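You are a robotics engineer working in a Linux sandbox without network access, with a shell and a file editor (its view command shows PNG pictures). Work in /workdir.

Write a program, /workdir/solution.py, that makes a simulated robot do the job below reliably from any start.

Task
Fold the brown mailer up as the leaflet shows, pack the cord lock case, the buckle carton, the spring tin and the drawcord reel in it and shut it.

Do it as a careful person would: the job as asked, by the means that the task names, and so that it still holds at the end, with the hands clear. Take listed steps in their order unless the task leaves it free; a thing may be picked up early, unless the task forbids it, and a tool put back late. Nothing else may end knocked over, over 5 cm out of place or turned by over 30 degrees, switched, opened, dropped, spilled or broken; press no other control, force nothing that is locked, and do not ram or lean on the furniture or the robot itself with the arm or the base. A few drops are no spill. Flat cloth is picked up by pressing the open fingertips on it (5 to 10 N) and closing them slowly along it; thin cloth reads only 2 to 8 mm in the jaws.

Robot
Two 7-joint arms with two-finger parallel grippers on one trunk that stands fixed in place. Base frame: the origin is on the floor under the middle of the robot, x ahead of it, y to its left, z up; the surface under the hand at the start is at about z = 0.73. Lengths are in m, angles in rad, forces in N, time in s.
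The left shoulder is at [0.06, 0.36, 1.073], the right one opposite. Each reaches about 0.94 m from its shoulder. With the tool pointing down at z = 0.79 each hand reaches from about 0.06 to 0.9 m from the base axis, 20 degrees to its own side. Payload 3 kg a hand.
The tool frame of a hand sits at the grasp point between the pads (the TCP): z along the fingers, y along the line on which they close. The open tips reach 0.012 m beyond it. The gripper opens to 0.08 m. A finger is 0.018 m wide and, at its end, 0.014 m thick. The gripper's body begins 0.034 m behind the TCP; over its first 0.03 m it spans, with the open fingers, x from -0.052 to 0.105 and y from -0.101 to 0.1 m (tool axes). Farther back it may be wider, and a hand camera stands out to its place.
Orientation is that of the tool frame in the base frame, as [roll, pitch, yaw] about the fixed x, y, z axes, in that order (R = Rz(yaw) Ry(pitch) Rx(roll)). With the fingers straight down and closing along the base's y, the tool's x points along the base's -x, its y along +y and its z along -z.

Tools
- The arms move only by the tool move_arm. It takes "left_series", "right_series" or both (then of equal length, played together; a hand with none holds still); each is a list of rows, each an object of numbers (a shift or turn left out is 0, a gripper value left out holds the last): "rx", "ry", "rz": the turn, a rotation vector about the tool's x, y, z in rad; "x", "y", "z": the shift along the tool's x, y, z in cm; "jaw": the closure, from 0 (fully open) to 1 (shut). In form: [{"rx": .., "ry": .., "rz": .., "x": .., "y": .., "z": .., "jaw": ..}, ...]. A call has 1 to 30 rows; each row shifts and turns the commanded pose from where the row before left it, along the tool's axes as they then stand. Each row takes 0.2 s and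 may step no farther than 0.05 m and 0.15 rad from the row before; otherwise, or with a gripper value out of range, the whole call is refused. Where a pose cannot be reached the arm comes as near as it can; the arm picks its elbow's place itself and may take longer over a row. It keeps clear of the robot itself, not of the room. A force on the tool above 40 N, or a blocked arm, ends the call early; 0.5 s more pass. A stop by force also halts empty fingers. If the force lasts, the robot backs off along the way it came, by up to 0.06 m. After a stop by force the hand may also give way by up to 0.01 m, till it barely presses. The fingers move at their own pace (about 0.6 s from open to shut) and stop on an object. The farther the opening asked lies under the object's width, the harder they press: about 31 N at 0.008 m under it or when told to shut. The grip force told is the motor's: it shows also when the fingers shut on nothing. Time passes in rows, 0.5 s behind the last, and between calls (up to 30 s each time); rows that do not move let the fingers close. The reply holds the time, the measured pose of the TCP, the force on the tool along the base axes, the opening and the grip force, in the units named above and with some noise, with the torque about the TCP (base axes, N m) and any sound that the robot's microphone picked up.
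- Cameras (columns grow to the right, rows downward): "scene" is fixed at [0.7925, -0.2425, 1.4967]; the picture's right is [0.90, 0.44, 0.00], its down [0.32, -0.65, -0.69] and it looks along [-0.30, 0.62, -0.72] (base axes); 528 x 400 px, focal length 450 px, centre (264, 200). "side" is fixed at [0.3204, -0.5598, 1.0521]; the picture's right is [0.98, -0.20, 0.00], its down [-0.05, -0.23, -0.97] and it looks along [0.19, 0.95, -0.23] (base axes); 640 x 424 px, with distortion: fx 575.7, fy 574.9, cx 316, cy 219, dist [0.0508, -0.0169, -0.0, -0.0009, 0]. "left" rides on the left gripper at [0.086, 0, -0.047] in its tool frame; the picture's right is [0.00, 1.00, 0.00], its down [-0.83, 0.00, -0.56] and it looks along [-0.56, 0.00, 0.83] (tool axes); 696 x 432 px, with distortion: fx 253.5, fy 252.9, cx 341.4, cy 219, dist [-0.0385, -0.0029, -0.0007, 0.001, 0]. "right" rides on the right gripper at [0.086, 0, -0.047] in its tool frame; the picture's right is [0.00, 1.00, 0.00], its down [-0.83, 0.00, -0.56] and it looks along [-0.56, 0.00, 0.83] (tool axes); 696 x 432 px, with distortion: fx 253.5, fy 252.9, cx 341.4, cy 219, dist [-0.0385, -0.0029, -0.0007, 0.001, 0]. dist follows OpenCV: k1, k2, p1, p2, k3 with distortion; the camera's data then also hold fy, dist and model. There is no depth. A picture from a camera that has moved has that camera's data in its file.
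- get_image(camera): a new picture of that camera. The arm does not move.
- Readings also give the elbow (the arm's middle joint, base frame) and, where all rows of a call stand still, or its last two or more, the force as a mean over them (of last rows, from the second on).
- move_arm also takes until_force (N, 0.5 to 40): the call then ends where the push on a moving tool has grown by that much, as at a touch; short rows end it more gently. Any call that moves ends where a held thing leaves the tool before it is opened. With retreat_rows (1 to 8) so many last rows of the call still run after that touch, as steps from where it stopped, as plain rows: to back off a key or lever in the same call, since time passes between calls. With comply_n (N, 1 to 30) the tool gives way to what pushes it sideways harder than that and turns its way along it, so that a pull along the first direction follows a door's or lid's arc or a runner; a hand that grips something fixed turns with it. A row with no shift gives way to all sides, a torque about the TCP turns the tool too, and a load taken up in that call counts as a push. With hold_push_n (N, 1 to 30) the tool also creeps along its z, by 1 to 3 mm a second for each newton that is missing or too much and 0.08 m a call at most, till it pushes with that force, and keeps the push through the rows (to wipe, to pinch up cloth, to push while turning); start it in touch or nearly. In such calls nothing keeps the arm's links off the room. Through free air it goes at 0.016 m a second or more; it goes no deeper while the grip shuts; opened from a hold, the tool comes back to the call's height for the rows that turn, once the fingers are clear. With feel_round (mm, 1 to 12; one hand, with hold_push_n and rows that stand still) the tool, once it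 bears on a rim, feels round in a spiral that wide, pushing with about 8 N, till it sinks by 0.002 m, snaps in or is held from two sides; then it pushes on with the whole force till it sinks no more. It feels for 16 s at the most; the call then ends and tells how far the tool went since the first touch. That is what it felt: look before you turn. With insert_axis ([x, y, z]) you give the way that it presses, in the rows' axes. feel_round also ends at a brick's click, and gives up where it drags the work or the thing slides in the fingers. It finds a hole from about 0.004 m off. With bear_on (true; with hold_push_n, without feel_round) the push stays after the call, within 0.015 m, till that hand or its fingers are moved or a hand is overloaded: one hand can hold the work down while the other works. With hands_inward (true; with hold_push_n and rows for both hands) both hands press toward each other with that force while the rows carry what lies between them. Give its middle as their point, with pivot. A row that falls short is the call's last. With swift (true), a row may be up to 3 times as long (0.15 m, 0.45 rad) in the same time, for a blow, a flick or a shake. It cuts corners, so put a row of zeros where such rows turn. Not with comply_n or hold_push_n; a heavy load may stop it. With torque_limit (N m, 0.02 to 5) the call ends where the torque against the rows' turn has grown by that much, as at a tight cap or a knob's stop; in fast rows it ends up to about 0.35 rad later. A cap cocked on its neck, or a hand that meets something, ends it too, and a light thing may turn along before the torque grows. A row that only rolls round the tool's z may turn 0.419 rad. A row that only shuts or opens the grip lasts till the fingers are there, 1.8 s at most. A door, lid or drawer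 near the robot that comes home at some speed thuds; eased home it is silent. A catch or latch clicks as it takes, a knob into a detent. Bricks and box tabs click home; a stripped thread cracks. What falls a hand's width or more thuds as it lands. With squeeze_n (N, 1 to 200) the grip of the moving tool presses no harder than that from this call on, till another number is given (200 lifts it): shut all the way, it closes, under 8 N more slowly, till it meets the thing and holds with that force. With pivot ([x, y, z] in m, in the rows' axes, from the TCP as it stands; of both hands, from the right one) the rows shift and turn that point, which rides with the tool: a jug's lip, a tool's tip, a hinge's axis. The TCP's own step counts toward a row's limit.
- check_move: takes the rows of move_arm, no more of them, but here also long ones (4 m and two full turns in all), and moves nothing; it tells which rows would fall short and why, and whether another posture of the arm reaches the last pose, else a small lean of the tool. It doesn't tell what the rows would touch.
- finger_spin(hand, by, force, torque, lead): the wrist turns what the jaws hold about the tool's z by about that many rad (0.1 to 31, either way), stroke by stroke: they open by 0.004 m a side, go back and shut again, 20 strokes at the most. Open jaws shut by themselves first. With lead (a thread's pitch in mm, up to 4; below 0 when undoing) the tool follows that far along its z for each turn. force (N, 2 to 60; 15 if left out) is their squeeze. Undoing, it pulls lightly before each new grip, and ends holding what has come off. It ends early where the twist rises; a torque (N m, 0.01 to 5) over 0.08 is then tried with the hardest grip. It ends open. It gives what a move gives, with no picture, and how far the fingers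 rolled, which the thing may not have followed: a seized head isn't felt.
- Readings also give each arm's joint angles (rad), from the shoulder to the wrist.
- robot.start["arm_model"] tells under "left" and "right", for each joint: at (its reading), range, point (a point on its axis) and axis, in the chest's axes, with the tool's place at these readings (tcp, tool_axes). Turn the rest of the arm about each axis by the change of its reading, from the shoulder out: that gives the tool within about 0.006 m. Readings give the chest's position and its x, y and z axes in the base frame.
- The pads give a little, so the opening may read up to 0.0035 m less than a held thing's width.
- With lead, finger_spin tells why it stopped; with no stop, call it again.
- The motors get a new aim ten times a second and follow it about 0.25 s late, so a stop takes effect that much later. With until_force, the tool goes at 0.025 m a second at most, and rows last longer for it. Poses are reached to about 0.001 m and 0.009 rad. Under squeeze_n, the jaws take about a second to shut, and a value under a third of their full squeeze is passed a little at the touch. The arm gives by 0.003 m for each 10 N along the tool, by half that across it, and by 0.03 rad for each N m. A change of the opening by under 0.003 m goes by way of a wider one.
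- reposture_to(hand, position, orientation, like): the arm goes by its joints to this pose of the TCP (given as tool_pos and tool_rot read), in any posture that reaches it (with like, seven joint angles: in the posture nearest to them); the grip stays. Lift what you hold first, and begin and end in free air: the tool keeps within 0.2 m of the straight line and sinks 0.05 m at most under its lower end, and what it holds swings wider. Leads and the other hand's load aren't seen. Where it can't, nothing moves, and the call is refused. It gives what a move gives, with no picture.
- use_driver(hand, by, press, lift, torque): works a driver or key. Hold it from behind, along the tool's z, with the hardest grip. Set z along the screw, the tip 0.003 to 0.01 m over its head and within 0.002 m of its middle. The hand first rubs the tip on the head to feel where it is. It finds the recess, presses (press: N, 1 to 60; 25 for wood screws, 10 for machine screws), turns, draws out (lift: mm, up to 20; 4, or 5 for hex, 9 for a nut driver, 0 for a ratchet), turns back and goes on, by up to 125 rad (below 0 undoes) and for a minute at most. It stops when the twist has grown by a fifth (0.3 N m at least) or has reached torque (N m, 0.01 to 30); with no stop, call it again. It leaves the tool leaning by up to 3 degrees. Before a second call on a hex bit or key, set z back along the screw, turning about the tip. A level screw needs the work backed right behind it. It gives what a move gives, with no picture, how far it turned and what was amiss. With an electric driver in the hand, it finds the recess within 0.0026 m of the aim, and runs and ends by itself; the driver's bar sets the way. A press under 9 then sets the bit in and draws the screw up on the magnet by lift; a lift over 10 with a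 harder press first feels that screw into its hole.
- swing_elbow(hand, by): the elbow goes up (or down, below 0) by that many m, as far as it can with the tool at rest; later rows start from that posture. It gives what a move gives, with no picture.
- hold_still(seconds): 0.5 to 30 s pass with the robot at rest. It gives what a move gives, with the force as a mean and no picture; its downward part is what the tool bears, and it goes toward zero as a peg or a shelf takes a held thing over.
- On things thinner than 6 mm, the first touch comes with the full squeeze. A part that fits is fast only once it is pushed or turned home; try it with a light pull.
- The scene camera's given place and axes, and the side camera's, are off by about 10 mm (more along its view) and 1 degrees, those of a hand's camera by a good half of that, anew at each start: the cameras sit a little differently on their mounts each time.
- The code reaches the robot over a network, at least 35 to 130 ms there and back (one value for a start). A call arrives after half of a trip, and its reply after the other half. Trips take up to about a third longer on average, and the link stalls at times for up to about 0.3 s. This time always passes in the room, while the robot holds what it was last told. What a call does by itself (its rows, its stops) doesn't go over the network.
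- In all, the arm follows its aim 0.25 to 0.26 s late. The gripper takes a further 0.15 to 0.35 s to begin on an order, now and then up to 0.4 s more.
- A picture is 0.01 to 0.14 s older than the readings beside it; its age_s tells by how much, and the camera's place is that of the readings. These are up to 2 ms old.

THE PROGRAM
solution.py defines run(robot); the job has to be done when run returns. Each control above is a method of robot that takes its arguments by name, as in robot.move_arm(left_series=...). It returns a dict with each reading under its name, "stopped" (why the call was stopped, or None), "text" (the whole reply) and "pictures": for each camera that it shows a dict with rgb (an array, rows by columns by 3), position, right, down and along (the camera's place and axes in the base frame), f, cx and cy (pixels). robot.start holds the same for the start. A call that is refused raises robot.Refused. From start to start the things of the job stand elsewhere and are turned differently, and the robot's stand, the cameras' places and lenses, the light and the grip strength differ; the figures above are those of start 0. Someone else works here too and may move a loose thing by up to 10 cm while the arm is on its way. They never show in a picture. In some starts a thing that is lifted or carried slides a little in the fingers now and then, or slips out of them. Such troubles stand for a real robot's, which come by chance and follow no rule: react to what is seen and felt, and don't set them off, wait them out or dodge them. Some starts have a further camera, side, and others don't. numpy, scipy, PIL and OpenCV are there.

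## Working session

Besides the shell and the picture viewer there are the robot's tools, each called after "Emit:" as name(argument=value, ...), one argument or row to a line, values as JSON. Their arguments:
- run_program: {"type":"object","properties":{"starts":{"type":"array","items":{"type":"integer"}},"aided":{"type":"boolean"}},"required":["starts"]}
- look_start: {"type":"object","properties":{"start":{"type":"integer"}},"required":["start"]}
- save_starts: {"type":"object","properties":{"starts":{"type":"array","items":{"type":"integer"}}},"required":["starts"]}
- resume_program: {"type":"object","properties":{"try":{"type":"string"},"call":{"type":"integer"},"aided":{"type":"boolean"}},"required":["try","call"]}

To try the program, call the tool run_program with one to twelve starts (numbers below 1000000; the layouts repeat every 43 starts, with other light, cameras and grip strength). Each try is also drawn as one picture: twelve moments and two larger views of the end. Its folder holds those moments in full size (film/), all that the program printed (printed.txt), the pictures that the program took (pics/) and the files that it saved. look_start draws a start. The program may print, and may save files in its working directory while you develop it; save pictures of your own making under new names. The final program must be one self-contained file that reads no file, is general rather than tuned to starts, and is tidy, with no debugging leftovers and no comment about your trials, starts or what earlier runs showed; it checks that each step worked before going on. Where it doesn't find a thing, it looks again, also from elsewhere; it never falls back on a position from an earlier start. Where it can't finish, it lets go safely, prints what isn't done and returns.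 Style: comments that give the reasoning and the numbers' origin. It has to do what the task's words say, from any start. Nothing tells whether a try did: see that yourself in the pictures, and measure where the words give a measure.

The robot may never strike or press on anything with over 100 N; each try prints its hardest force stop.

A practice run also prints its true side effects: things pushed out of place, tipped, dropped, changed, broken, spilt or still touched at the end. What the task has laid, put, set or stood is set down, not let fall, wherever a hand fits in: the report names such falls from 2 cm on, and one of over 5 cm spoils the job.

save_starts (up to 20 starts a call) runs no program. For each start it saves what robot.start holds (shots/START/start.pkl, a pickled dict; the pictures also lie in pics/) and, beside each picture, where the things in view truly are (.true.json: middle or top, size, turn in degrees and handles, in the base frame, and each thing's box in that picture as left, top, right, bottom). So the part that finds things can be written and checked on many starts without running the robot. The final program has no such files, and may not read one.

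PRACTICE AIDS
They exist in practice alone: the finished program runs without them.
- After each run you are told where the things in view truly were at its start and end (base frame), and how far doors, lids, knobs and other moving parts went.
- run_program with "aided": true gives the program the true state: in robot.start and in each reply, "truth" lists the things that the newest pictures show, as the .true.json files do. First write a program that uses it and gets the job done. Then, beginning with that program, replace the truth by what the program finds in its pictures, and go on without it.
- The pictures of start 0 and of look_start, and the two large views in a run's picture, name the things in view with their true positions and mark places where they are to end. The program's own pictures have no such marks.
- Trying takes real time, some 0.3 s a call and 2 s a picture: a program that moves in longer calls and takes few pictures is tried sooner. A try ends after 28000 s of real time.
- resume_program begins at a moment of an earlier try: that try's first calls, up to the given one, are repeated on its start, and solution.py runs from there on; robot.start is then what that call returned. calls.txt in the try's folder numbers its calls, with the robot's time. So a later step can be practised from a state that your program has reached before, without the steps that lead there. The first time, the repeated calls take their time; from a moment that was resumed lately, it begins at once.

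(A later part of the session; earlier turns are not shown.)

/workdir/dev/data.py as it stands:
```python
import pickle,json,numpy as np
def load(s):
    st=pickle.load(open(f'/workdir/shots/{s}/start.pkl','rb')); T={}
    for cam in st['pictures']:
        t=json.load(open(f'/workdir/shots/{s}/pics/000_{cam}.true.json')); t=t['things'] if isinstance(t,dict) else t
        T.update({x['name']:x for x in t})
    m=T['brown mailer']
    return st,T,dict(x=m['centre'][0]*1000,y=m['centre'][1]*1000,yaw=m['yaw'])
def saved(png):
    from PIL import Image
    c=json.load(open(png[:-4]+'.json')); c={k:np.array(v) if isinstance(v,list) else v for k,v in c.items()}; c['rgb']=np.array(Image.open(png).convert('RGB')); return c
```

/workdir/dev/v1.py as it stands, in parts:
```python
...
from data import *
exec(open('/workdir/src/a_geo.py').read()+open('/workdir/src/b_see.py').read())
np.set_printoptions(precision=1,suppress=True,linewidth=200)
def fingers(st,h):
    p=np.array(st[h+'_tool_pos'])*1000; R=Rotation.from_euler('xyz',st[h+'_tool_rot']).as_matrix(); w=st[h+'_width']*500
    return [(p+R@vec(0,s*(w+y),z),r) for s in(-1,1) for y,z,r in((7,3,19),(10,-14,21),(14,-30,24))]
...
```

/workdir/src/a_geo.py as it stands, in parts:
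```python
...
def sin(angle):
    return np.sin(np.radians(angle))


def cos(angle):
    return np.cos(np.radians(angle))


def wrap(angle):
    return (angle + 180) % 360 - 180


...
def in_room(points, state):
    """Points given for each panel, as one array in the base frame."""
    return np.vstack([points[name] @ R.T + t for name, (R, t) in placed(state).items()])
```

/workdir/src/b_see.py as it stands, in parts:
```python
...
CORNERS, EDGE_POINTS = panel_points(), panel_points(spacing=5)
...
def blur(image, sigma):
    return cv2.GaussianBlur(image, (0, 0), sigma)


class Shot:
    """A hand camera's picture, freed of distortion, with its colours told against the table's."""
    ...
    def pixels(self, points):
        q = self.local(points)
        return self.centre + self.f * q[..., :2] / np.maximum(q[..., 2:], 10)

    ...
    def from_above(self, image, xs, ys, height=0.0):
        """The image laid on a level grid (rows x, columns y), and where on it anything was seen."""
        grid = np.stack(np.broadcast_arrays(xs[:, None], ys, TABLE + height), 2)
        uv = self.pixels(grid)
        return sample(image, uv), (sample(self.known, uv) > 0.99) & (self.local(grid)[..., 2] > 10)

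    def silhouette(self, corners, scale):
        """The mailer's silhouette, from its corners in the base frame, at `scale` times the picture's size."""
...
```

View /tmp/m.png

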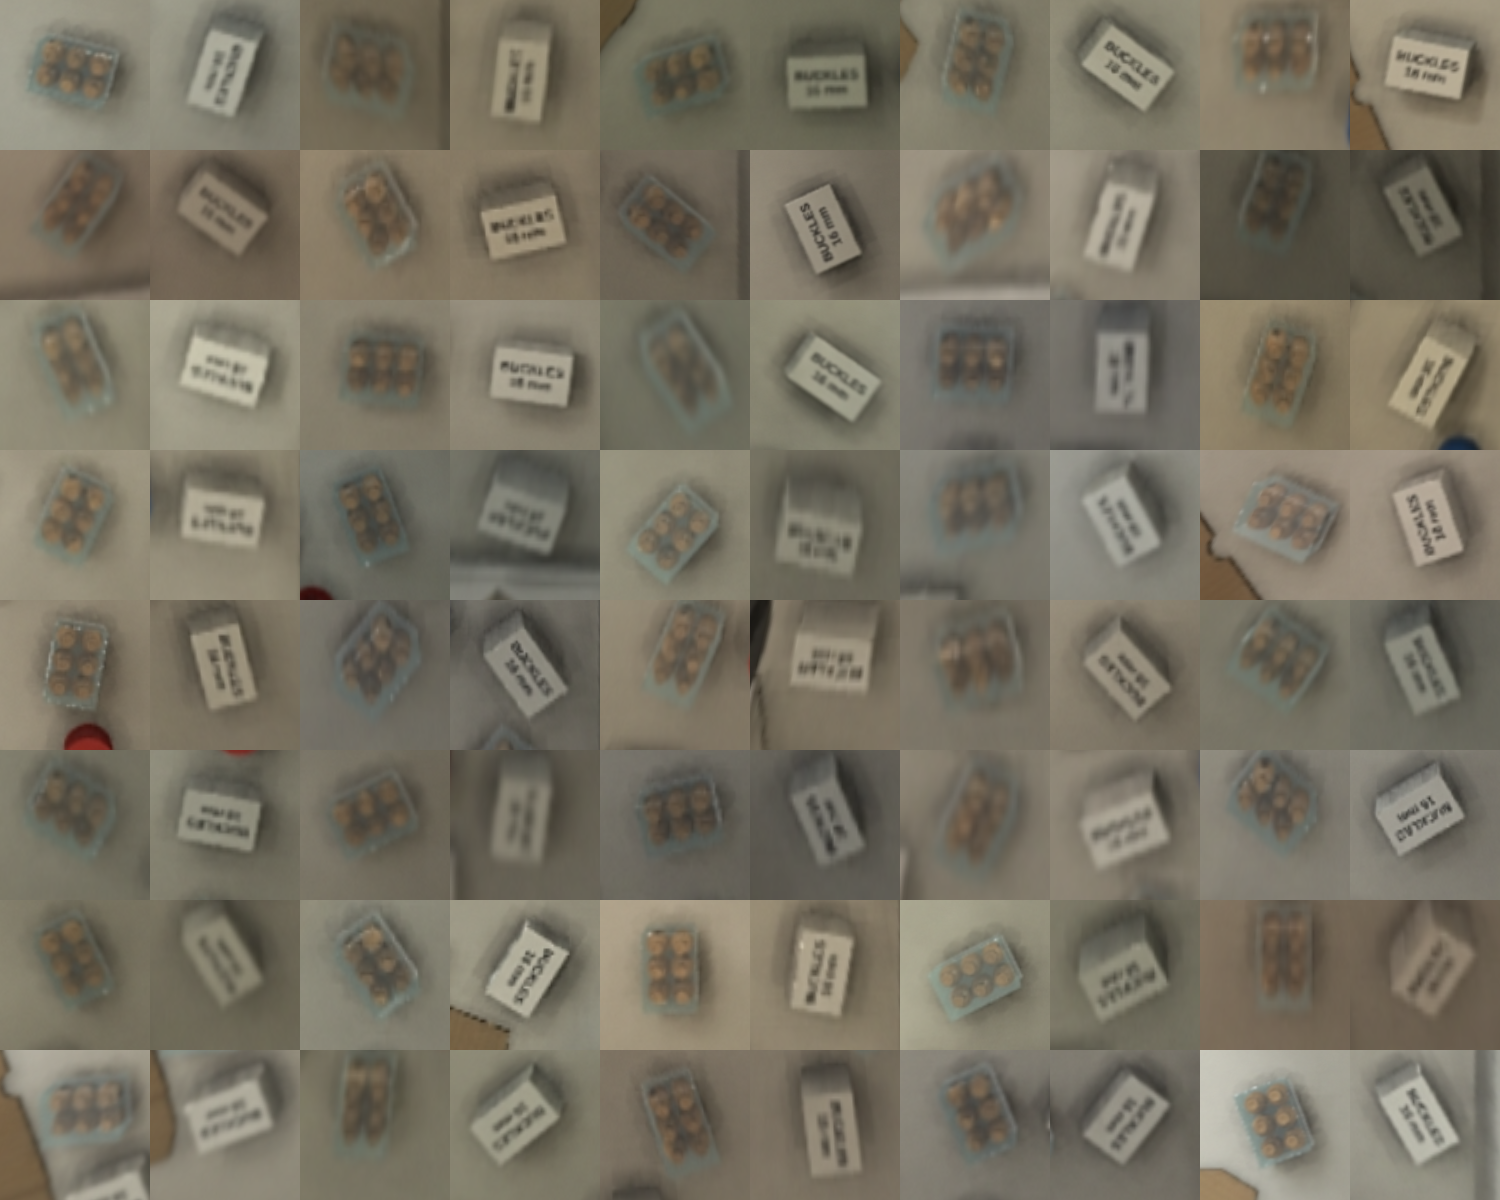

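```bash
cd /workdir/src; cat > c_find.py <<'E'


# name: (length, width, height); a round thing has no turn to find.
ITEMS = {'spring tin': (41, 41, 20), 'cord lock case': (64, 44, 22),
         'buckle carton': (62, 40, 21), 'drawcord reel': (42, 42, 21)}
GRID = 1.5


def is_round(name):
    return ITEMS[name][0] == ITEMS[name][1]


def item_looks(name, shot):
    """What tells the item from the table: an image, the height at which the pattern lies, and the least score."""
    if name == 'drawcord reel':
        return np.clip(shot.rosy - 0.3, 0, 0.4) / 0.4, 11, 0.35
    if name == 'spring tin':
        return np.clip(-shot.yellow - 0.15, 0, 0.3) / 0.3, 10, 0.35
    if name == 'cord lock case':
        return np.clip(shot.rosy, -0.1, 0.2) * (np.abs(shot.yellow) < 0.4) / 0.2, 13, 0.15
    return shot.light, 21, 0.08


def item_pattern(name, yaw):
    """A pattern that sums to nought; its positive and negative parts each weigh one."""
    span = np.arange(-33, 34) * GRID
    u = np.abs(span[:, None] * cos(yaw) + span * sin(yaw))
    v = np.abs(span * cos(yaw) - span[:, None] * sin(yaw))
    length, width, _ = ITEMS[name]
    # Distance outside the item's outline.
    out = np.hypot(u, v) - length / 2 if is_round(name) else np.maximum(u - length / 2, v - width / 2)
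    if is_round(name):
        high, low = (out < 0) & (out > -9), (out > 3) & (out < 12)
    elif name == 'cord lock case':
        # Two rows of three orange cord locks, 19 mm apart, in a bluish rim.
        high = np.minimum(np.hypot(u, v - 9.5), np.hypot(u - 19, v - 9.5)) < 7
        low = (out > -3) & (out < 4)
    else:
        # A white margin between the darker print and the shade round the carton.
        high = (out < 0) & (out > -6)
        low = ((out > 0) & (out < 7)) | ((u < 22) & (v < 11))
    return blur(np.float32(high / high.sum() - low / low.sum()), 0.7)


def find_item(name, shot, area, covered):
    """The item's x, y and yaw within area = (x from, x to, y from, y to), or None.

    covered marks the pixels that show the mailer, whose edges would mislead.
    """
    image, height, least = item_looks(name, shot)
    xs, ys = (np.arange(low - 33 * GRID, high + 34 * GRID, GRID) for low, high in (area[:2], area[2:]))
    view, seen = shot.from_above(np.float32(image), xs, ys, height)
    seen = np.float32(seen & (shot.from_above(covered, xs, ys, height)[0] < 0.1))
    # What isn't seen takes the shade of its surroundings.
    view = view * seen + (1 - seen) * blur(view * seen, 8) / np.maximum(blur(seen, 8), 1e-4)
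    enough = cv2.blur(seen, (31, 31))[33:-33, 33:-33] > 0.85
    yaws = [0] if is_round(name) else np.arange(0, 180, 6)
    scores = np.array([cv2.matchTemplate(view, item_pattern(name, yaw), cv2.TM_CCORR) * enough for yaw in yaws])
    k, row, column = np.unravel_index(np.argmax(scores), scores.shape)
    best = scores[k, row, column]
    if best < least:
        return None
    # The middle of the peak is steadier than its top.
    turns = np.arange(-3, 4) if len(yaws) > 1 else np.zeros(1, int)
    near = np.pad(scores, ((0, 0), (5, 5), (5, 5)))[(k + turns) % len(yaws), row:row + 11, column:column + 11]
    weights = np.maximum(near - 0.85 * best, 0)
    dk, dr, dc = ((weights * (i - i.mean())).sum() / weights.sum() for i in np.indices(near.shape))
    return {'x': xs[row + 33] + dr * GRID, 'y': ys[column + 33] + dc * GRID, 'yaw': 6 * (k + dk), 'score': best}


def survey(shots, blank):
    """What bounds the free table: its front edge, the leaflet's foot, the wall and the ring's left side."""
    xs, ys = np.arange(150, 1050, 2.0), np.arange(-450, 850, 2.0)

    def slopes(axis):
        """Each shot's change of brightness along the axis; NaN where there is card or no view."""
        for shot in shots:
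            light, seen = shot.from_above(shot.light, xs, ys)
            bare = seen & (shot.from_above(shot.brown, xs, ys)[0] < 0.5)
            yield np.where(cv2.erode(np.uint8(bare), np.ones((9, 9))) > 0, np.gradient(blur(light, 1.5), axis=axis), np.nan)

    def line(values, places, low, high):
        """The place between low and high where the values are high all along; rows are places."""
        counted = np.isfinite(values).sum(1) > 40
        typical = np.zeros(len(places))
        typical[counted] = np.nanmedian(values[counted], axis=1)
        return float(places[np.argmax(typical * (places > low) * (places < high))])

    def band(places, low, high):
        return (places > low) & (places < high)

    ahead, across = list(slopes(0)), list(slopes(1))
    x, y = blank['x'], blank['y']
    # The floor is darker than the table; the leaflet and the wall throw a dark seam where they meet it.
    edge = line(np.hstack([s[:, band(ys, y - 350, y + 350)] for s in ahead]), xs, 150, x)
    leaflet = line(np.hstack([-s[:, band(ys, y - 50, y + 250)] for s in ahead]), xs, x + 100, 1050)
    wall = line(np.vstack([-s[band(xs, edge + 20, leaflet - 20)] for s in across]).T, ys, y + 250, 850)
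    # The ring is 100 mm wide and 40 high: a bright rim round a darker inside.
    radius = np.hypot(*np.meshgrid(np.arange(-30, 31) * 2.0, np.arange(-30, 31) * 2.0))
    rim, inside = np.abs(radius - 49) < 3, np.abs(radius - 41) < 4
    pattern = np.float32(rim / rim.sum() - inside / inside.sum())
    score = 0
    for shot in shots:
        light, seen = shot.from_above(shot.light, xs, ys, 40)
        whole = cv2.erode(np.uint8(seen), np.uint8(radius < 54)) > 0
        score = np.maximum(score, cv2.filter2D(light, -1, pattern) * whole)
    score = score * band(xs, edge + 50, leaflet - 50)[:, None] * band(ys, y - 550, y - 120)
    ring = float(ys[np.unravel_index(np.argmax(score), score.shape)[1]]) + 50
    return {'edge': edge, 'leaflet': leaflet, 'wall': wall, 'ring': ring}
E
cd /workdir/dev; sed -i "s#+open('/workdir/src/b_see.py').read())#+open('/workdir/src/b_see.py').read()+open('/workdir/src/c_find.py').read())#" v1.py; cat > v4.py <<'E'
from v1 import *
fits=pickle.load(open('/tmp/fits.pkl','rb')); rooms={}
for s in range(43):
    st,T,m=load(s); shots=[Shot(st['pictures'][h],fits[s][1][h],fingers(st,h)) for h in('left','right')]; t=time.time()
    b=fits[s][0] if s!=40 else m
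    r=survey(shots,b); o=f"{s:2d} e{r['edge']:.0f} l+{r['leaflet']-r['edge']:.0f} w{r['wall']:.0f} r{r['ring']-r['wall']:.0f}"; rooms[s]=r
    if 'liner ring' in T: o+=f" ({r['ring']-50-T['liner ring']['centre'][1]*1000:4.0f} {T['liner ring']['centre'][0]*1000-r['edge']:.0f})"
    sh=shots[0]; cov=np.float32(cv2.dilate(sh.silhouette(in_room(CORNERS,b),1),np.ones((7,7))))
    for n in ITEMS:
        f=find_item(n,sh,(r['edge']+20,r['leaflet']-20,r['ring']+30,r['wall']-25),cov)
        if f is None or n not in T: o+=' | None                '; continue
        c=np.array(T[n]['centre'])*1000; o+=f" | {f['x']-c[0]-b['x']+m['x']:4.0f} {f['y']-c[1]-b['y']+m['y']:4.0f} {0 if is_round(n) else wrap(2*(f['yaw']-T[n]['yaw']))/2:3.0f} {f['score']:.2f}"
    print(o,round(time.time()-t,1))
pickle.dump(rooms,open('/tmp/rooms.pkl','wb'))
E
python3 v4.py
```

```text
 0 e304 l+664 w628 r-748 (  -5 171) |   -6    3   0 0.62 |   -2    0  -1 0.68 |   -3    2   0 0.24 |   -2   -1   0 0.88 2.4
 1 e306 l+452 w576 r-746 |    4   -2   0 0.77 |    2   -1   0 0.44 |    1   -1  -0 0.22 |    5    2   0 0.80 2.3
 2 e374 l+258 w532 r-744 | None                 | -174   37  85 0.24 | -216  -72 -37 0.15 |    1   -3   0 0.87 2.2
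 3 e300 l+484 w684 r-748 (   1 175) |   -6   -1   0 0.59 |    1   -1   1 0.57 |   -2   -1   0 0.28 |   -9   -4   0 0.67 2.5
 4 e346 l+444 w526 r-740 |    2   -4   0 0.62 |   -1   -2  -2 0.48 |    2    1   0 0.28 |    3   -2   0 0.64 2.5
 5 e320 l+392 w624 r-804 ( -65 105) |    1   -2   0 0.84 |   -1   -0   0 0.49 |   -2   -0  -0 0.22 |    4   -2   0 0.67 1.7
 6 e258 l+478 w626 r-822 |    4   -2   0 0.84 |   -2   -2   0 0.53 |   -1   -3   1 0.24 |    3   -1   0 0.88 2.1
 7 e280 l+448 w624 r-740 |    1   -0   0 0.85 |   -1   -3  -0 0.57 |   -1   -1   0 0.30 |    2   -2   0 0.84 1.9
 8 e304 l+466 w574 r-742 |    4   -2   0 0.66 |  -49  179 -84 0.48 |    1   -2   0 0.22 |   -6   -3   0 0.59 1.7
 9 e296 l+482 w576 r-742 |    3   -0   0 0.80 |   -3    1   2 0.45 |   -3   -0   0 0.28 |    1   -1   0 0.84 2.1
10 e248 l+478 w530 r-498 |   -6    1   0 0.60 |    2    1  -0 0.48 |    2    1   1 0.22 |    4    2   0 0.73 1.5
11 e352 l+496 w534 r-826 |    5   -2   0 0.60 |    1   -1   0 0.56 |    1   -0  -1 0.25 |    3   -2   0 0.82 2.4
12 e272 l+428 w640 r-746 |    3    2   0 0.76 |  -65 -177 -70 0.42 |   -3    0   0 0.27 |   -3    2   0 0.59 2.3
13 e350 l+500 w526 r-746 (  -5 175) |    5    0   0 0.77 |    0    1   0 0.50 |   -1    2  -2 0.21 |    4    2   0 0.82 2.8
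14 e310 l+456 w532 r-744 |   -9    2   0 0.60 |   -0   -1   1 0.59 |   -1    0   0 0.26 |    1    1   0 0.78 2.1
15 e394 l+642 w576 r-736 |    2   -2   0 0.70 |    0   -2   0 0.65 |   -2   -3   1 0.20 |  -14   -1   0 0.56 2.5
16 e280 l+456 w524 r-534 |    3   -1   0 0.75 |   -0   -0  -0 0.67 | -115   83  14 0.21 |    7   -1   0 0.63 2.4
17 e358 l+468 w526 r-742 |    6   -1   0 0.68 |    3    0   0 0.52 | -175 -119  -3 0.23 |   10   -4   0 0.59 1.9
18 e250 l+460 w524 r-700 | None                 |   -2   -2  -4 0.41 |    2   -1  -1 0.20 |    4   -1   0 0.79 1.6
19 e350 l+660 w630 r-976 |    2   -0   0 0.79 |  330  214  31 0.55 |   -2   -0  -0 0.24 |  -13   -0   0 0.71 2.6
20 e248 l+492 w628 r-740 (   3 177) |    2   -1   0 0.87 |    1   -1  -0 0.60 |    0   -2  -0 0.24 |    5   -1   0 0.73 2.1
21 e306 l+718 w580 r-742 |    3   -1   0 0.72 |    0   -1   0 0.48 |   -2   -2  -1 0.28 |    1   -2   0 0.89 3.1
22 e342 l+444 w534 r-698 |    1   -2   0 0.84 |    1   -2   1 0.45 | -154  117   4 0.23 |    9   -1   0 0.62 1.9
23 e400 l+200 w580 r-842 | None                 | None                 |   -0   -2  -1 0.23 | None                 1.8
24 e288 l+438 w528 r-590 |    4   -2   0 0.76 |    1   -3   1 0.43 |    0   -2  -1 0.26 |    5   -1   0 0.69 1.6
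25 e348 l+480 w622 r-742 (  -5 177) |   -2   -1   0 0.60 |   -2   -1   1 0.50 |   -2   -2   1 0.22 |    2   -1   0 0.82 2.7
26 e296 l+460 w526 r-486 |    6    1   0 0.61 |  264  -86 -22 0.70 |    0    0  -0 0.19 |   -8    1   0 0.58 1.6
27 e256 l+410 w580 r-534 |    3   -1   0 0.83 |   -1   -2  -1 0.61 | -428 -132  67 0.21 |    3   -2   0 0.79 2.1
28 e352 l+472 w532 r-806 ( -59 173) |    9    1   0 0.56 |   -4    3   5 0.43 | -117  -41 -38 0.19 |    6   -2   0 0.54 2.1
29 e354 l+460 w522 r-738 (  -1 171) |    3   -4   0 0.84 |   -3   -2   1 0.53 |   -2   -5  -0 0.25 |    2   -3   0 0.84 1.8
30 e246 l+454 w576 r-570 |    3   -0   0 0.81 |    0    2   0 0.61 | -399 -130  59 0.21 |    4    2   0 0.65 2.0
31 e350 l+494 w582 r-832 |  -11   -2   0 0.59 |   -0   -1  -1 0.56 |   -2   -2  -0 0.31 |  -12   -1   0 0.61 1.9
32 e352 l+658 w528 r-750 |    5    2   0 0.61 |   -2   -1   0 0.67 |   -3    1   2 0.24 |    4   -0   0 0.62 2.3
33 e356 l+516 w628 r-740 (   3 169) |    7    0   0 0.66 |    1   -1  -0 0.54 | -203  -94 -33 0.20 |    6   -4   0 0.66 2.9
34 e392 l+492 w586 r-700 |    4   -1   0 0.82 |  -69   90 -81 0.39 | -227  -11 -45 0.22 |    9    2   0 0.62 3.3
35 e298 l+658 w530 r-832 |   -6   -0   0 0.58 |  178  255   3 0.62 |    0    1   0 0.19 |   -8   -2   0 0.61 3.3
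36 e352 l+492 w516 r-736 |    4   -4   0 0.59 |  -72   62 -79 0.43 |   74   84 -39 0.23 |    4   -4   0 0.60 3.9
37 e356 l+496 w634 r-744 |    9   -1   0 0.62 |    3    3  -0 0.52 |    2    2   1 0.22 |    2    2   0 0.78 2.8
38 e348 l+494 w578 r-740 (   3 177) |    2   -2   0 0.69 |    1   -1  -0 0.65 |    1   -1  -1 0.28 |    7   -4   0 0.62 3.7
39 e272 l+432 w624 r-744 |   -0   -0   0 0.67 |   -1    0  -0 0.72 |   -3   -2  -1 0.25 |    1    1   0 0.80 4.5
40 e308 l+476 w526 r-832 |    6   -3   0 0.59 |  124  109  49 0.68 |    1   -3   1 0.24 |   -9   -3   0 0.56 2.7
41 e242 l+484 w576 r-746 |   -0    2   0 0.61 |   -0   -0  -0 0.58 |   -3    0   1 0.19 |    2   -2   0 0.81 3.0
42 e260 l+490 w526 r-608 |    2   -4   0 0.84 |  -43  214  41 0.50 |    0   -1   1 0.30 |    3   -3   0 0.64 3.1
```

```bash
cd /workdir/dev; cat > v5.py <<'E'
from v1 import *
fits=pickle.load(open('/tmp/fits.pkl','rb')); rooms=pickle.load(open('/tmp/rooms.pkl','rb')); tiles=[]
xs, ys = np.arange(150, 1050, 3.0), np.arange(-450, 750, 3.0)
for s in range(43):
    st,T,m=load(s)
    if 'mailer leaflet' in T: L=T['mailer leaflet']; print(s,[round(L['centre'][0]*1000-rooms[s]['edge']),round(L['centre'][1]*1000-rooms[s]['wall'])],L['yaw'],end='; ')
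    if s not in (0,2,5,6,10,11,16,18,23,27,28,34): continue
    acc=0;n=0
    for h in('left','right'):
        sh=Shot(st['pictures'][h],fits[s][1][h],fingers(st,h))
        c=st['pictures'][h]; K=np.array([[c['f'],0,c['cx']],[0,c['fy'],c['cy']],[0,0,1]]); rgb=cv2.undistort(c['rgb'],K,c['dist'])
        v,k=sh.from_above(rgb,xs,ys); acc=v*k[...,None] if h=='left' else np.where(k[...,None]&(ys<250)[None,:,None],v,acc)
    im=np.ascontiguousarray(acc[...,::-1]); r=rooms[s]
    for k in('edge','leaflet'): cv2.line(im,(0,int((r[k]-150)/3)),(400,int((r[k]-150)/3)),(0,0,255))
    for k in('wall','ring'): cv2.line(im,(int((r[k]+450)/3),0),(int((r[k]+450)/3),300),(255,0,0))
    cv2.putText(im,str(s),(5,20),0,.7,(0,255,255),2); tiles.append(im)
cv2.imwrite('/tmp/m.png',np.vstack([np.hstack(tiles[i:i+4]) for i in range(0,12,4)]))
E
python3 v5.py
```

```text
24 [545, -459] -92.0; 27 [532, -446] -80.0; 42 [594, -416] -90.0; 
```

View /tmp/m.png

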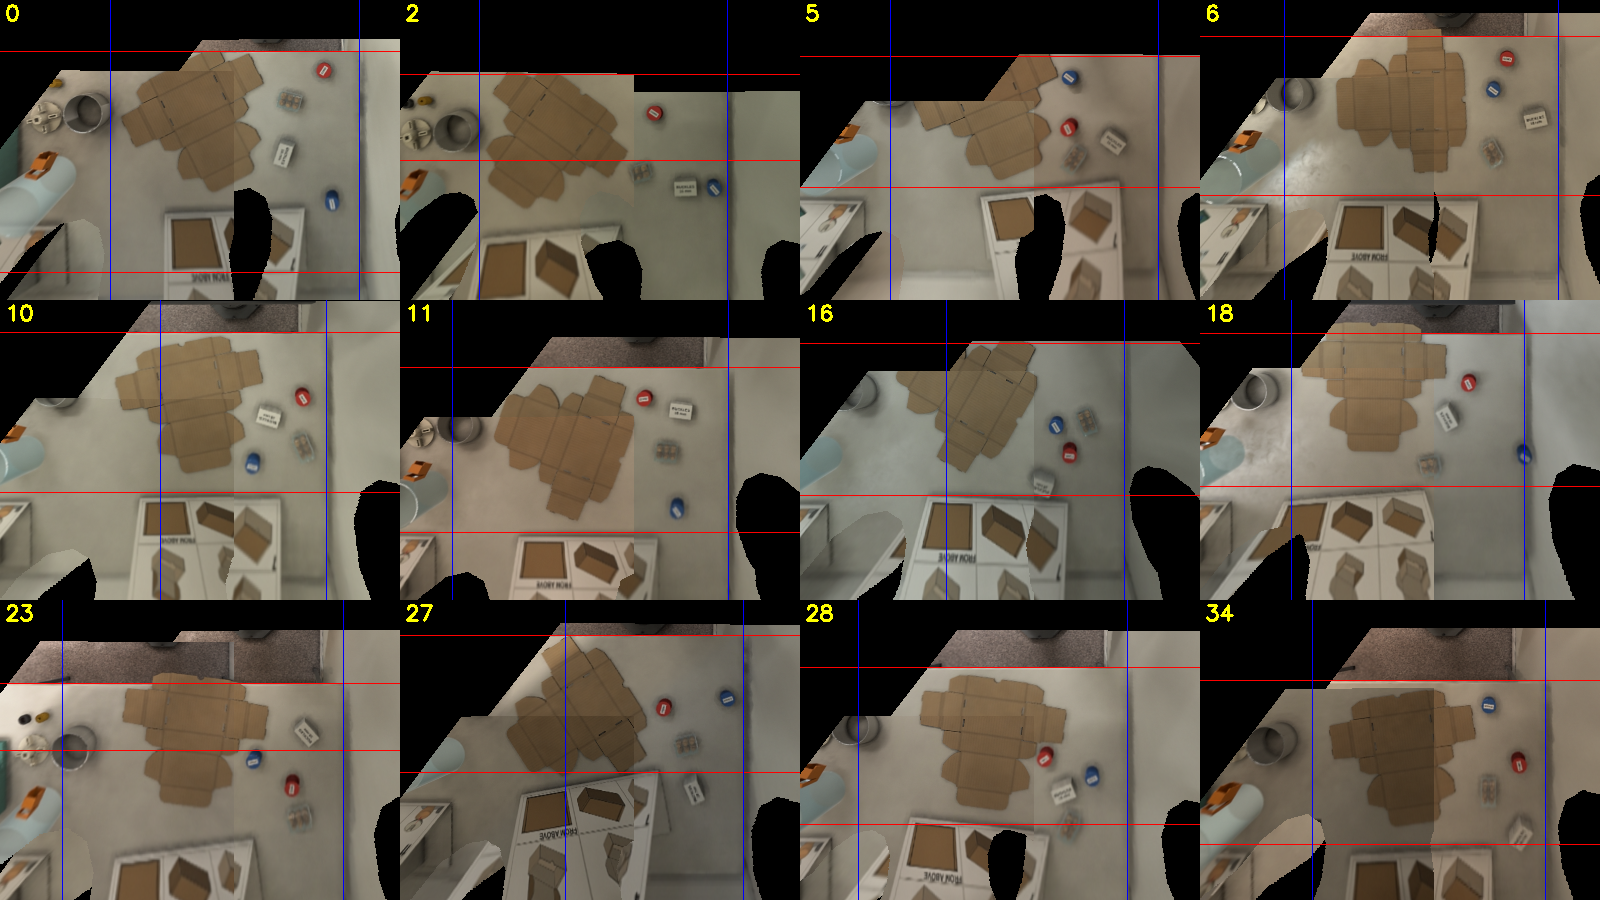

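```bash
cd /workdir/dev; cat > v6.py <<'E'
from v1 import *
fits=pickle.load(open('/tmp/fits.pkl','rb')); rooms=pickle.load(open('/tmp/rooms.pkl','rb')); tiles=[]
for s in (18,10,23,34):
    st,T,m=load(s); h='left'
    sh=Shot(st['pictures'][h],fits[s][1][h],fingers(st,h))
    c=st['pictures'][h]; K=np.array([[c['f'],0,c['cx']],[0,c['fy'],c['cy']],[0,0,1]]); rgb=np.ascontiguousarray(cv2.undistort(c['rgb'],K,c['dist'])[...,::-1])
    w=rooms[s]['wall']; print(s,w,sh.place,T['spring tin']['centre'])
    rgb=cv2.resize(rgb,None,fx=2,fy=2,interpolation=cv2.INTER_CUBIC)
    for dy,col in((0,(0,0,255)),(50,(0,255,0)),(100,(255,0,0))):
        for z in (0,730):
            for u in sh.pixels(np.array([(x,w+dy,z) for x in (range(50,400,25) if z==0 else range(250,900,25))],float)): cv2.circle(rgb,tuple(np.int32(u*2+.5)),2,col,-1)
    tiles.append(rgb[:600,500:1200])
cv2.imwrite('/tmp/m.png',np.vstack([np.hstack(tiles[:2]),np.hstack(tiles[2:])]))
E
python3 v6.py
```

```text
18 524.0 [ 189.6  398.8 1119.2] [0.603, 0.522, 0.74]
10 530.0 [ 197.9  393.2 1119. ] [0.628, 0.312, 0.74]
23 580.0 [ 280.5  466.7 1109.2] [0.616, 0.314, 0.74]
34 586.0 [ 276.2  427.7 1104.6] [0.464, 0.41, 0.74]
```

View /tmp/m.png

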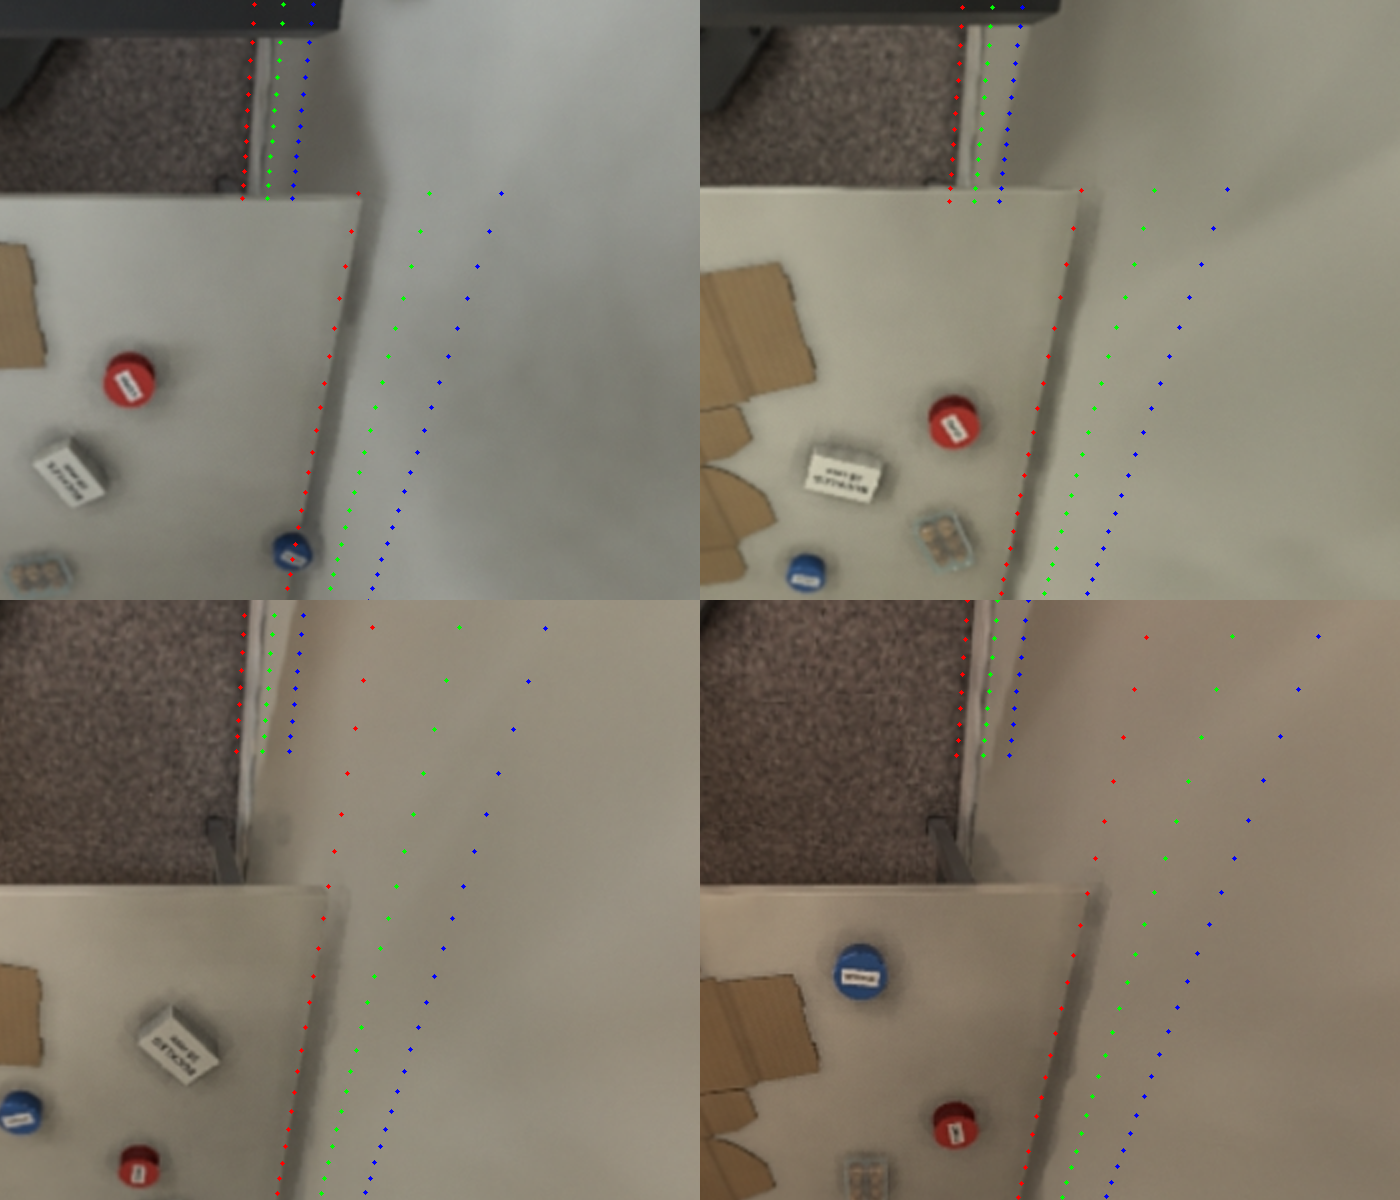

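```bash
cd /workdir; ls; ls src dev; wc -l src/* dev/*.py; cat src/a_geo.py
```

```text
__pycache__
dev
pics
runs
shots
solution.py
src
start0
dev:
costmap.py
data.py
e1.py
e2.py
e3.py
e4.py
e5.py
e6.py
e7.py
e8.py
e9.py
geo.py
kin.py
lay.py
lib0.py
lib1.py
lib2.py
lib3.py
lib4.py
mk.sh
mk3.sh
mk4.sh
mock.py
mont.py
o1.py
p1.py
p2.py
p3.py
paths.py
rect.py
rowsof.py
t1.py
t2.py
t3.py
t4.py
t5.py
t6.py
v1.py
v2.py
v3.py
v4.py
v5.py
v6.py

src:
a_geo.py
b_see.py
c_find.py
   164 src/a_geo.py
   179 src/b_see.py
   109 src/c_find.py
    23 dev/costmap.py
    11 dev/data.py
    36 dev/e1.py
    21 dev/e2.py
    21 dev/e3.py
    18 dev/e4.py
    33 dev/e5.py
    24 dev/e6.py
    21 dev/e7.py
    52 dev/e8.py
    60 dev/e9.py
    77 dev/geo.py
    18 dev/kin.py
    11 dev/lay.py
    41 dev/lib0.py
    72 dev/lib1.py
   111 dev/lib2.py
   110 dev/lib3.py
   221 dev/lib4.py
    41 dev/mock.py
    15 dev/mont.py
    11 dev/o1.py
    83 dev/p1.py
    91 dev/p2.py
    81 dev/p3.py
    47 dev/paths.py
    24 dev/rect.py
    23 dev/rowsof.py
     6 dev/t1.py
    18 dev/t2.py
     9 dev/t3.py
     5 dev/t4.py
    17 dev/t5.py
     6 dev/t6.py
    24 dev/v1.py
    10 dev/v2.py
    10 dev/v3.py
    14 dev/v4.py
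    17 dev/v5.py
    13 dev/v6.py
  1998 total
import re

import cv2
import numpy as np
from scipy.spatial.transform import Rotation

# ---------------------------------------------------------------- geometry
# Lengths are in mm and angles in degrees; only the robot's calls use m and rad.
# A pose is (position, rotation matrix); a waypoint may add the jaws' opening.

X, Y, Z = np.eye(3)
TABLE = 730.0


class Trouble(Exception):
    """A step's check failed; the step is let go of and tried again."""


def vec(*parts):
    return np.array(parts, float)


def sin(angle):
    return np.sin(np.radians(angle))


def cos(angle):
    return np.cos(np.radians(angle))


def wrap(angle):
    return (angle + 180) % 360 - 180


def unit(v):
    return np.asarray(v, float) / np.linalg.norm(v)


def rot(axis, angle):
    x, y, z = unit(axis)
    k = np.array([[0, -z, y], [z, 0, -x], [-y, x, 0]])
    return np.eye(3) + sin(angle) * k + (1 - cos(angle)) * k @ k


def axes(along, closing):
    """Tool axes from the way the fingers point and the line on which they close."""
    z = unit(along)
    y = unit(closing - z * (closing @ z))
    return np.column_stack([np.cross(y, z), y, z])


def down(camera):
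    """Fingers straight down, with the hand's camera on the given side."""
    return axes(-Z, np.cross(-Z, camera))


def lean(toward, angle):
    """Tips the top of the hand toward a level direction."""
    return rot(np.cross(Z, toward), angle)


def upright(R):
    """R, turned the shortest way till the fingers point down."""
    axis = np.cross(R[:, 2], -Z)
    size = np.linalg.norm(axis)
    return R if size < 1e-6 else rot(axis, np.degrees(np.arctan2(size, -R[2, 2]))) @ R


def between(a, b, step, turn, least=1):
    """Evenly spaced poses after a, up to b, at most step mm and turn rad apart."""
    (p, R), (q, Q) = a[:2], b[:2]
    spin = Rotation.from_matrix(R.T @ Q).as_rotvec()
    n = max(least, int(np.ceil(max(np.linalg.norm(q - p) / step, np.linalg.norm(spin) / turn) - 1e-6)))
    return [(p + (q - p) * i / n, R @ Rotation.from_rotvec(spin * i / n).as_matrix()) for i in range(1, n + 1)]


def moved(waypoint, x=0, y=0, z=0):
    return (waypoint[0] + vec(x, y, z), *waypoint[1:])


def on_side(side, way):
    """Waypoints written for the mailer's right side (+1), mirrored for its left (-1)."""
    S = np.diag([side, 1.0, 1.0])
    return [(S @ w[0], S @ w[1] @ np.diag([1.0, side, 1.0]), *w[2:]) for w in way]


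def touching(point, R, spot, opening=None):
    """The waypoint at which the hand's own `spot` (tool axes) lies at `point`."""
    return point - R @ vec(*spot), R, opening


# ---------------------------------------------------------------- the mailer
# Mailer frame: origin under the middle of the base, x along the base's long side,
# y toward the lid. The outline was measured in pictures of the flat blank; the card
# is 3 mm thick and its creases lie in its middle plane.

HALF_CARD = 1.5


def both_halves(half):
    return half + [(-x, y) for x, y in reversed(half)]


def panel_table():
    """name: (panel it hangs on, way out from its crease, crease's distance, flat outline)."""
    panels = {
        'base': (None, None, None, both_halves([(93.4, -55.5), (93.4, 55.5)])),
        'front': ('base', -Y, 55.5, both_halves([(0, -102.5), (8, -106), (11, -113), (90, -113), (90, -55.5)])),
        'back': ('base', Y, 55.5, both_halves([(90, 55.5), (90, 113.5)])),
        'lid': ('back', Y, 113.5, both_halves([(82, 113.5), (82, 221.1)])),
        'tuck': ('lid', Y, 221.1, both_halves([(76.7, 221.1), (76.7, 253), (73, 263), (65, 270.5), (55, 272.5)])),
    }
    ear = [(90, 58.5), (140, 58.5), (140, 96), (116, 110), (90, 110.7)]
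    inner = [(158.1, 52.3), (213, 49.7), (213, 42), (216, 37), (216, 21), (213, 15)]
    wing = [(82, 115), (100, 124), (110, 133), (120, 146), (130, 163), (130, 197.5), (82, 214.7)]
    for name, s in (('left', -1), ('right', 1)):
        for part, parent, crease, outline in (
                ('front ear', 'front', 90, [(x, -y) for x, y in ear]),
                ('back ear', 'back', 90, ear),
                ('outer wall', 'base', 93.4, [(93.4, -56.5), (151.3, -56.5), (151.3, 56.5), (93.4, 56.5)]),
                ('wall top', name + ' outer wall', 151.3, [(151.3, -53), (158.1, -53), (158.1, 53), (151.3, 53)]),
                ('inner wall', name + ' wall top', 158.1, inner + [(x, -y) for x, y in reversed(inner)]),
                ('wing', 'lid', 82, wing)):
            panels[f'{name} {part}'] = (parent, s * X, crease, [(s * x, y) for x, y in outline])
    return panels


PANELS = panel_table()


def placed(state):
    """Each panel's rotation and shift from the flat blank to the base frame.

    A state holds the mailer's 'x', 'y' and 'yaw', and the angle of each crease that is bent.
    """
    frames = {}
    for name, (parent, out, crease, _) in PANELS.items():
        if parent is None:
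            frames[name] = rot(Z, state['yaw']), vec(state['x'], state['y'], TABLE)
            continue
        R, t = frames[parent]
        if state.get(name):
            bend, hinge = rot(np.cross(out, Z), state[name]), crease * out + HALF_CARD * Z
            R, t = R @ bend, t + R @ (hinge - bend @ hinge)
        frames[name] = R, t
    return frames


def panel_points(spacing=None):
    """Each panel's corners, or points along its edges, on both faces of the card."""
    points = {}
    for name, (*_, outline) in PANELS.items():
        a = np.array(outline, float)
        if spacing:
            edges = zip(a, np.roll(a, -1, 0))
            a = np.array([p + (q - p) * (i + 0.5) / n for p, q in edges
                          for n in [int(np.linalg.norm(q - p) / spacing)] for i in range(n)])
        points[name] = np.vstack([np.c_[a, np.full(len(a), z)] for z in (0, 2 * HALF_CARD)])
    return points


def in_room(points, state):
    """Points given for each panel, as one array in the base frame."""
    return np.vstack([points[name] @ R.T + t for name, (R, t) in placed(state).items()])
```

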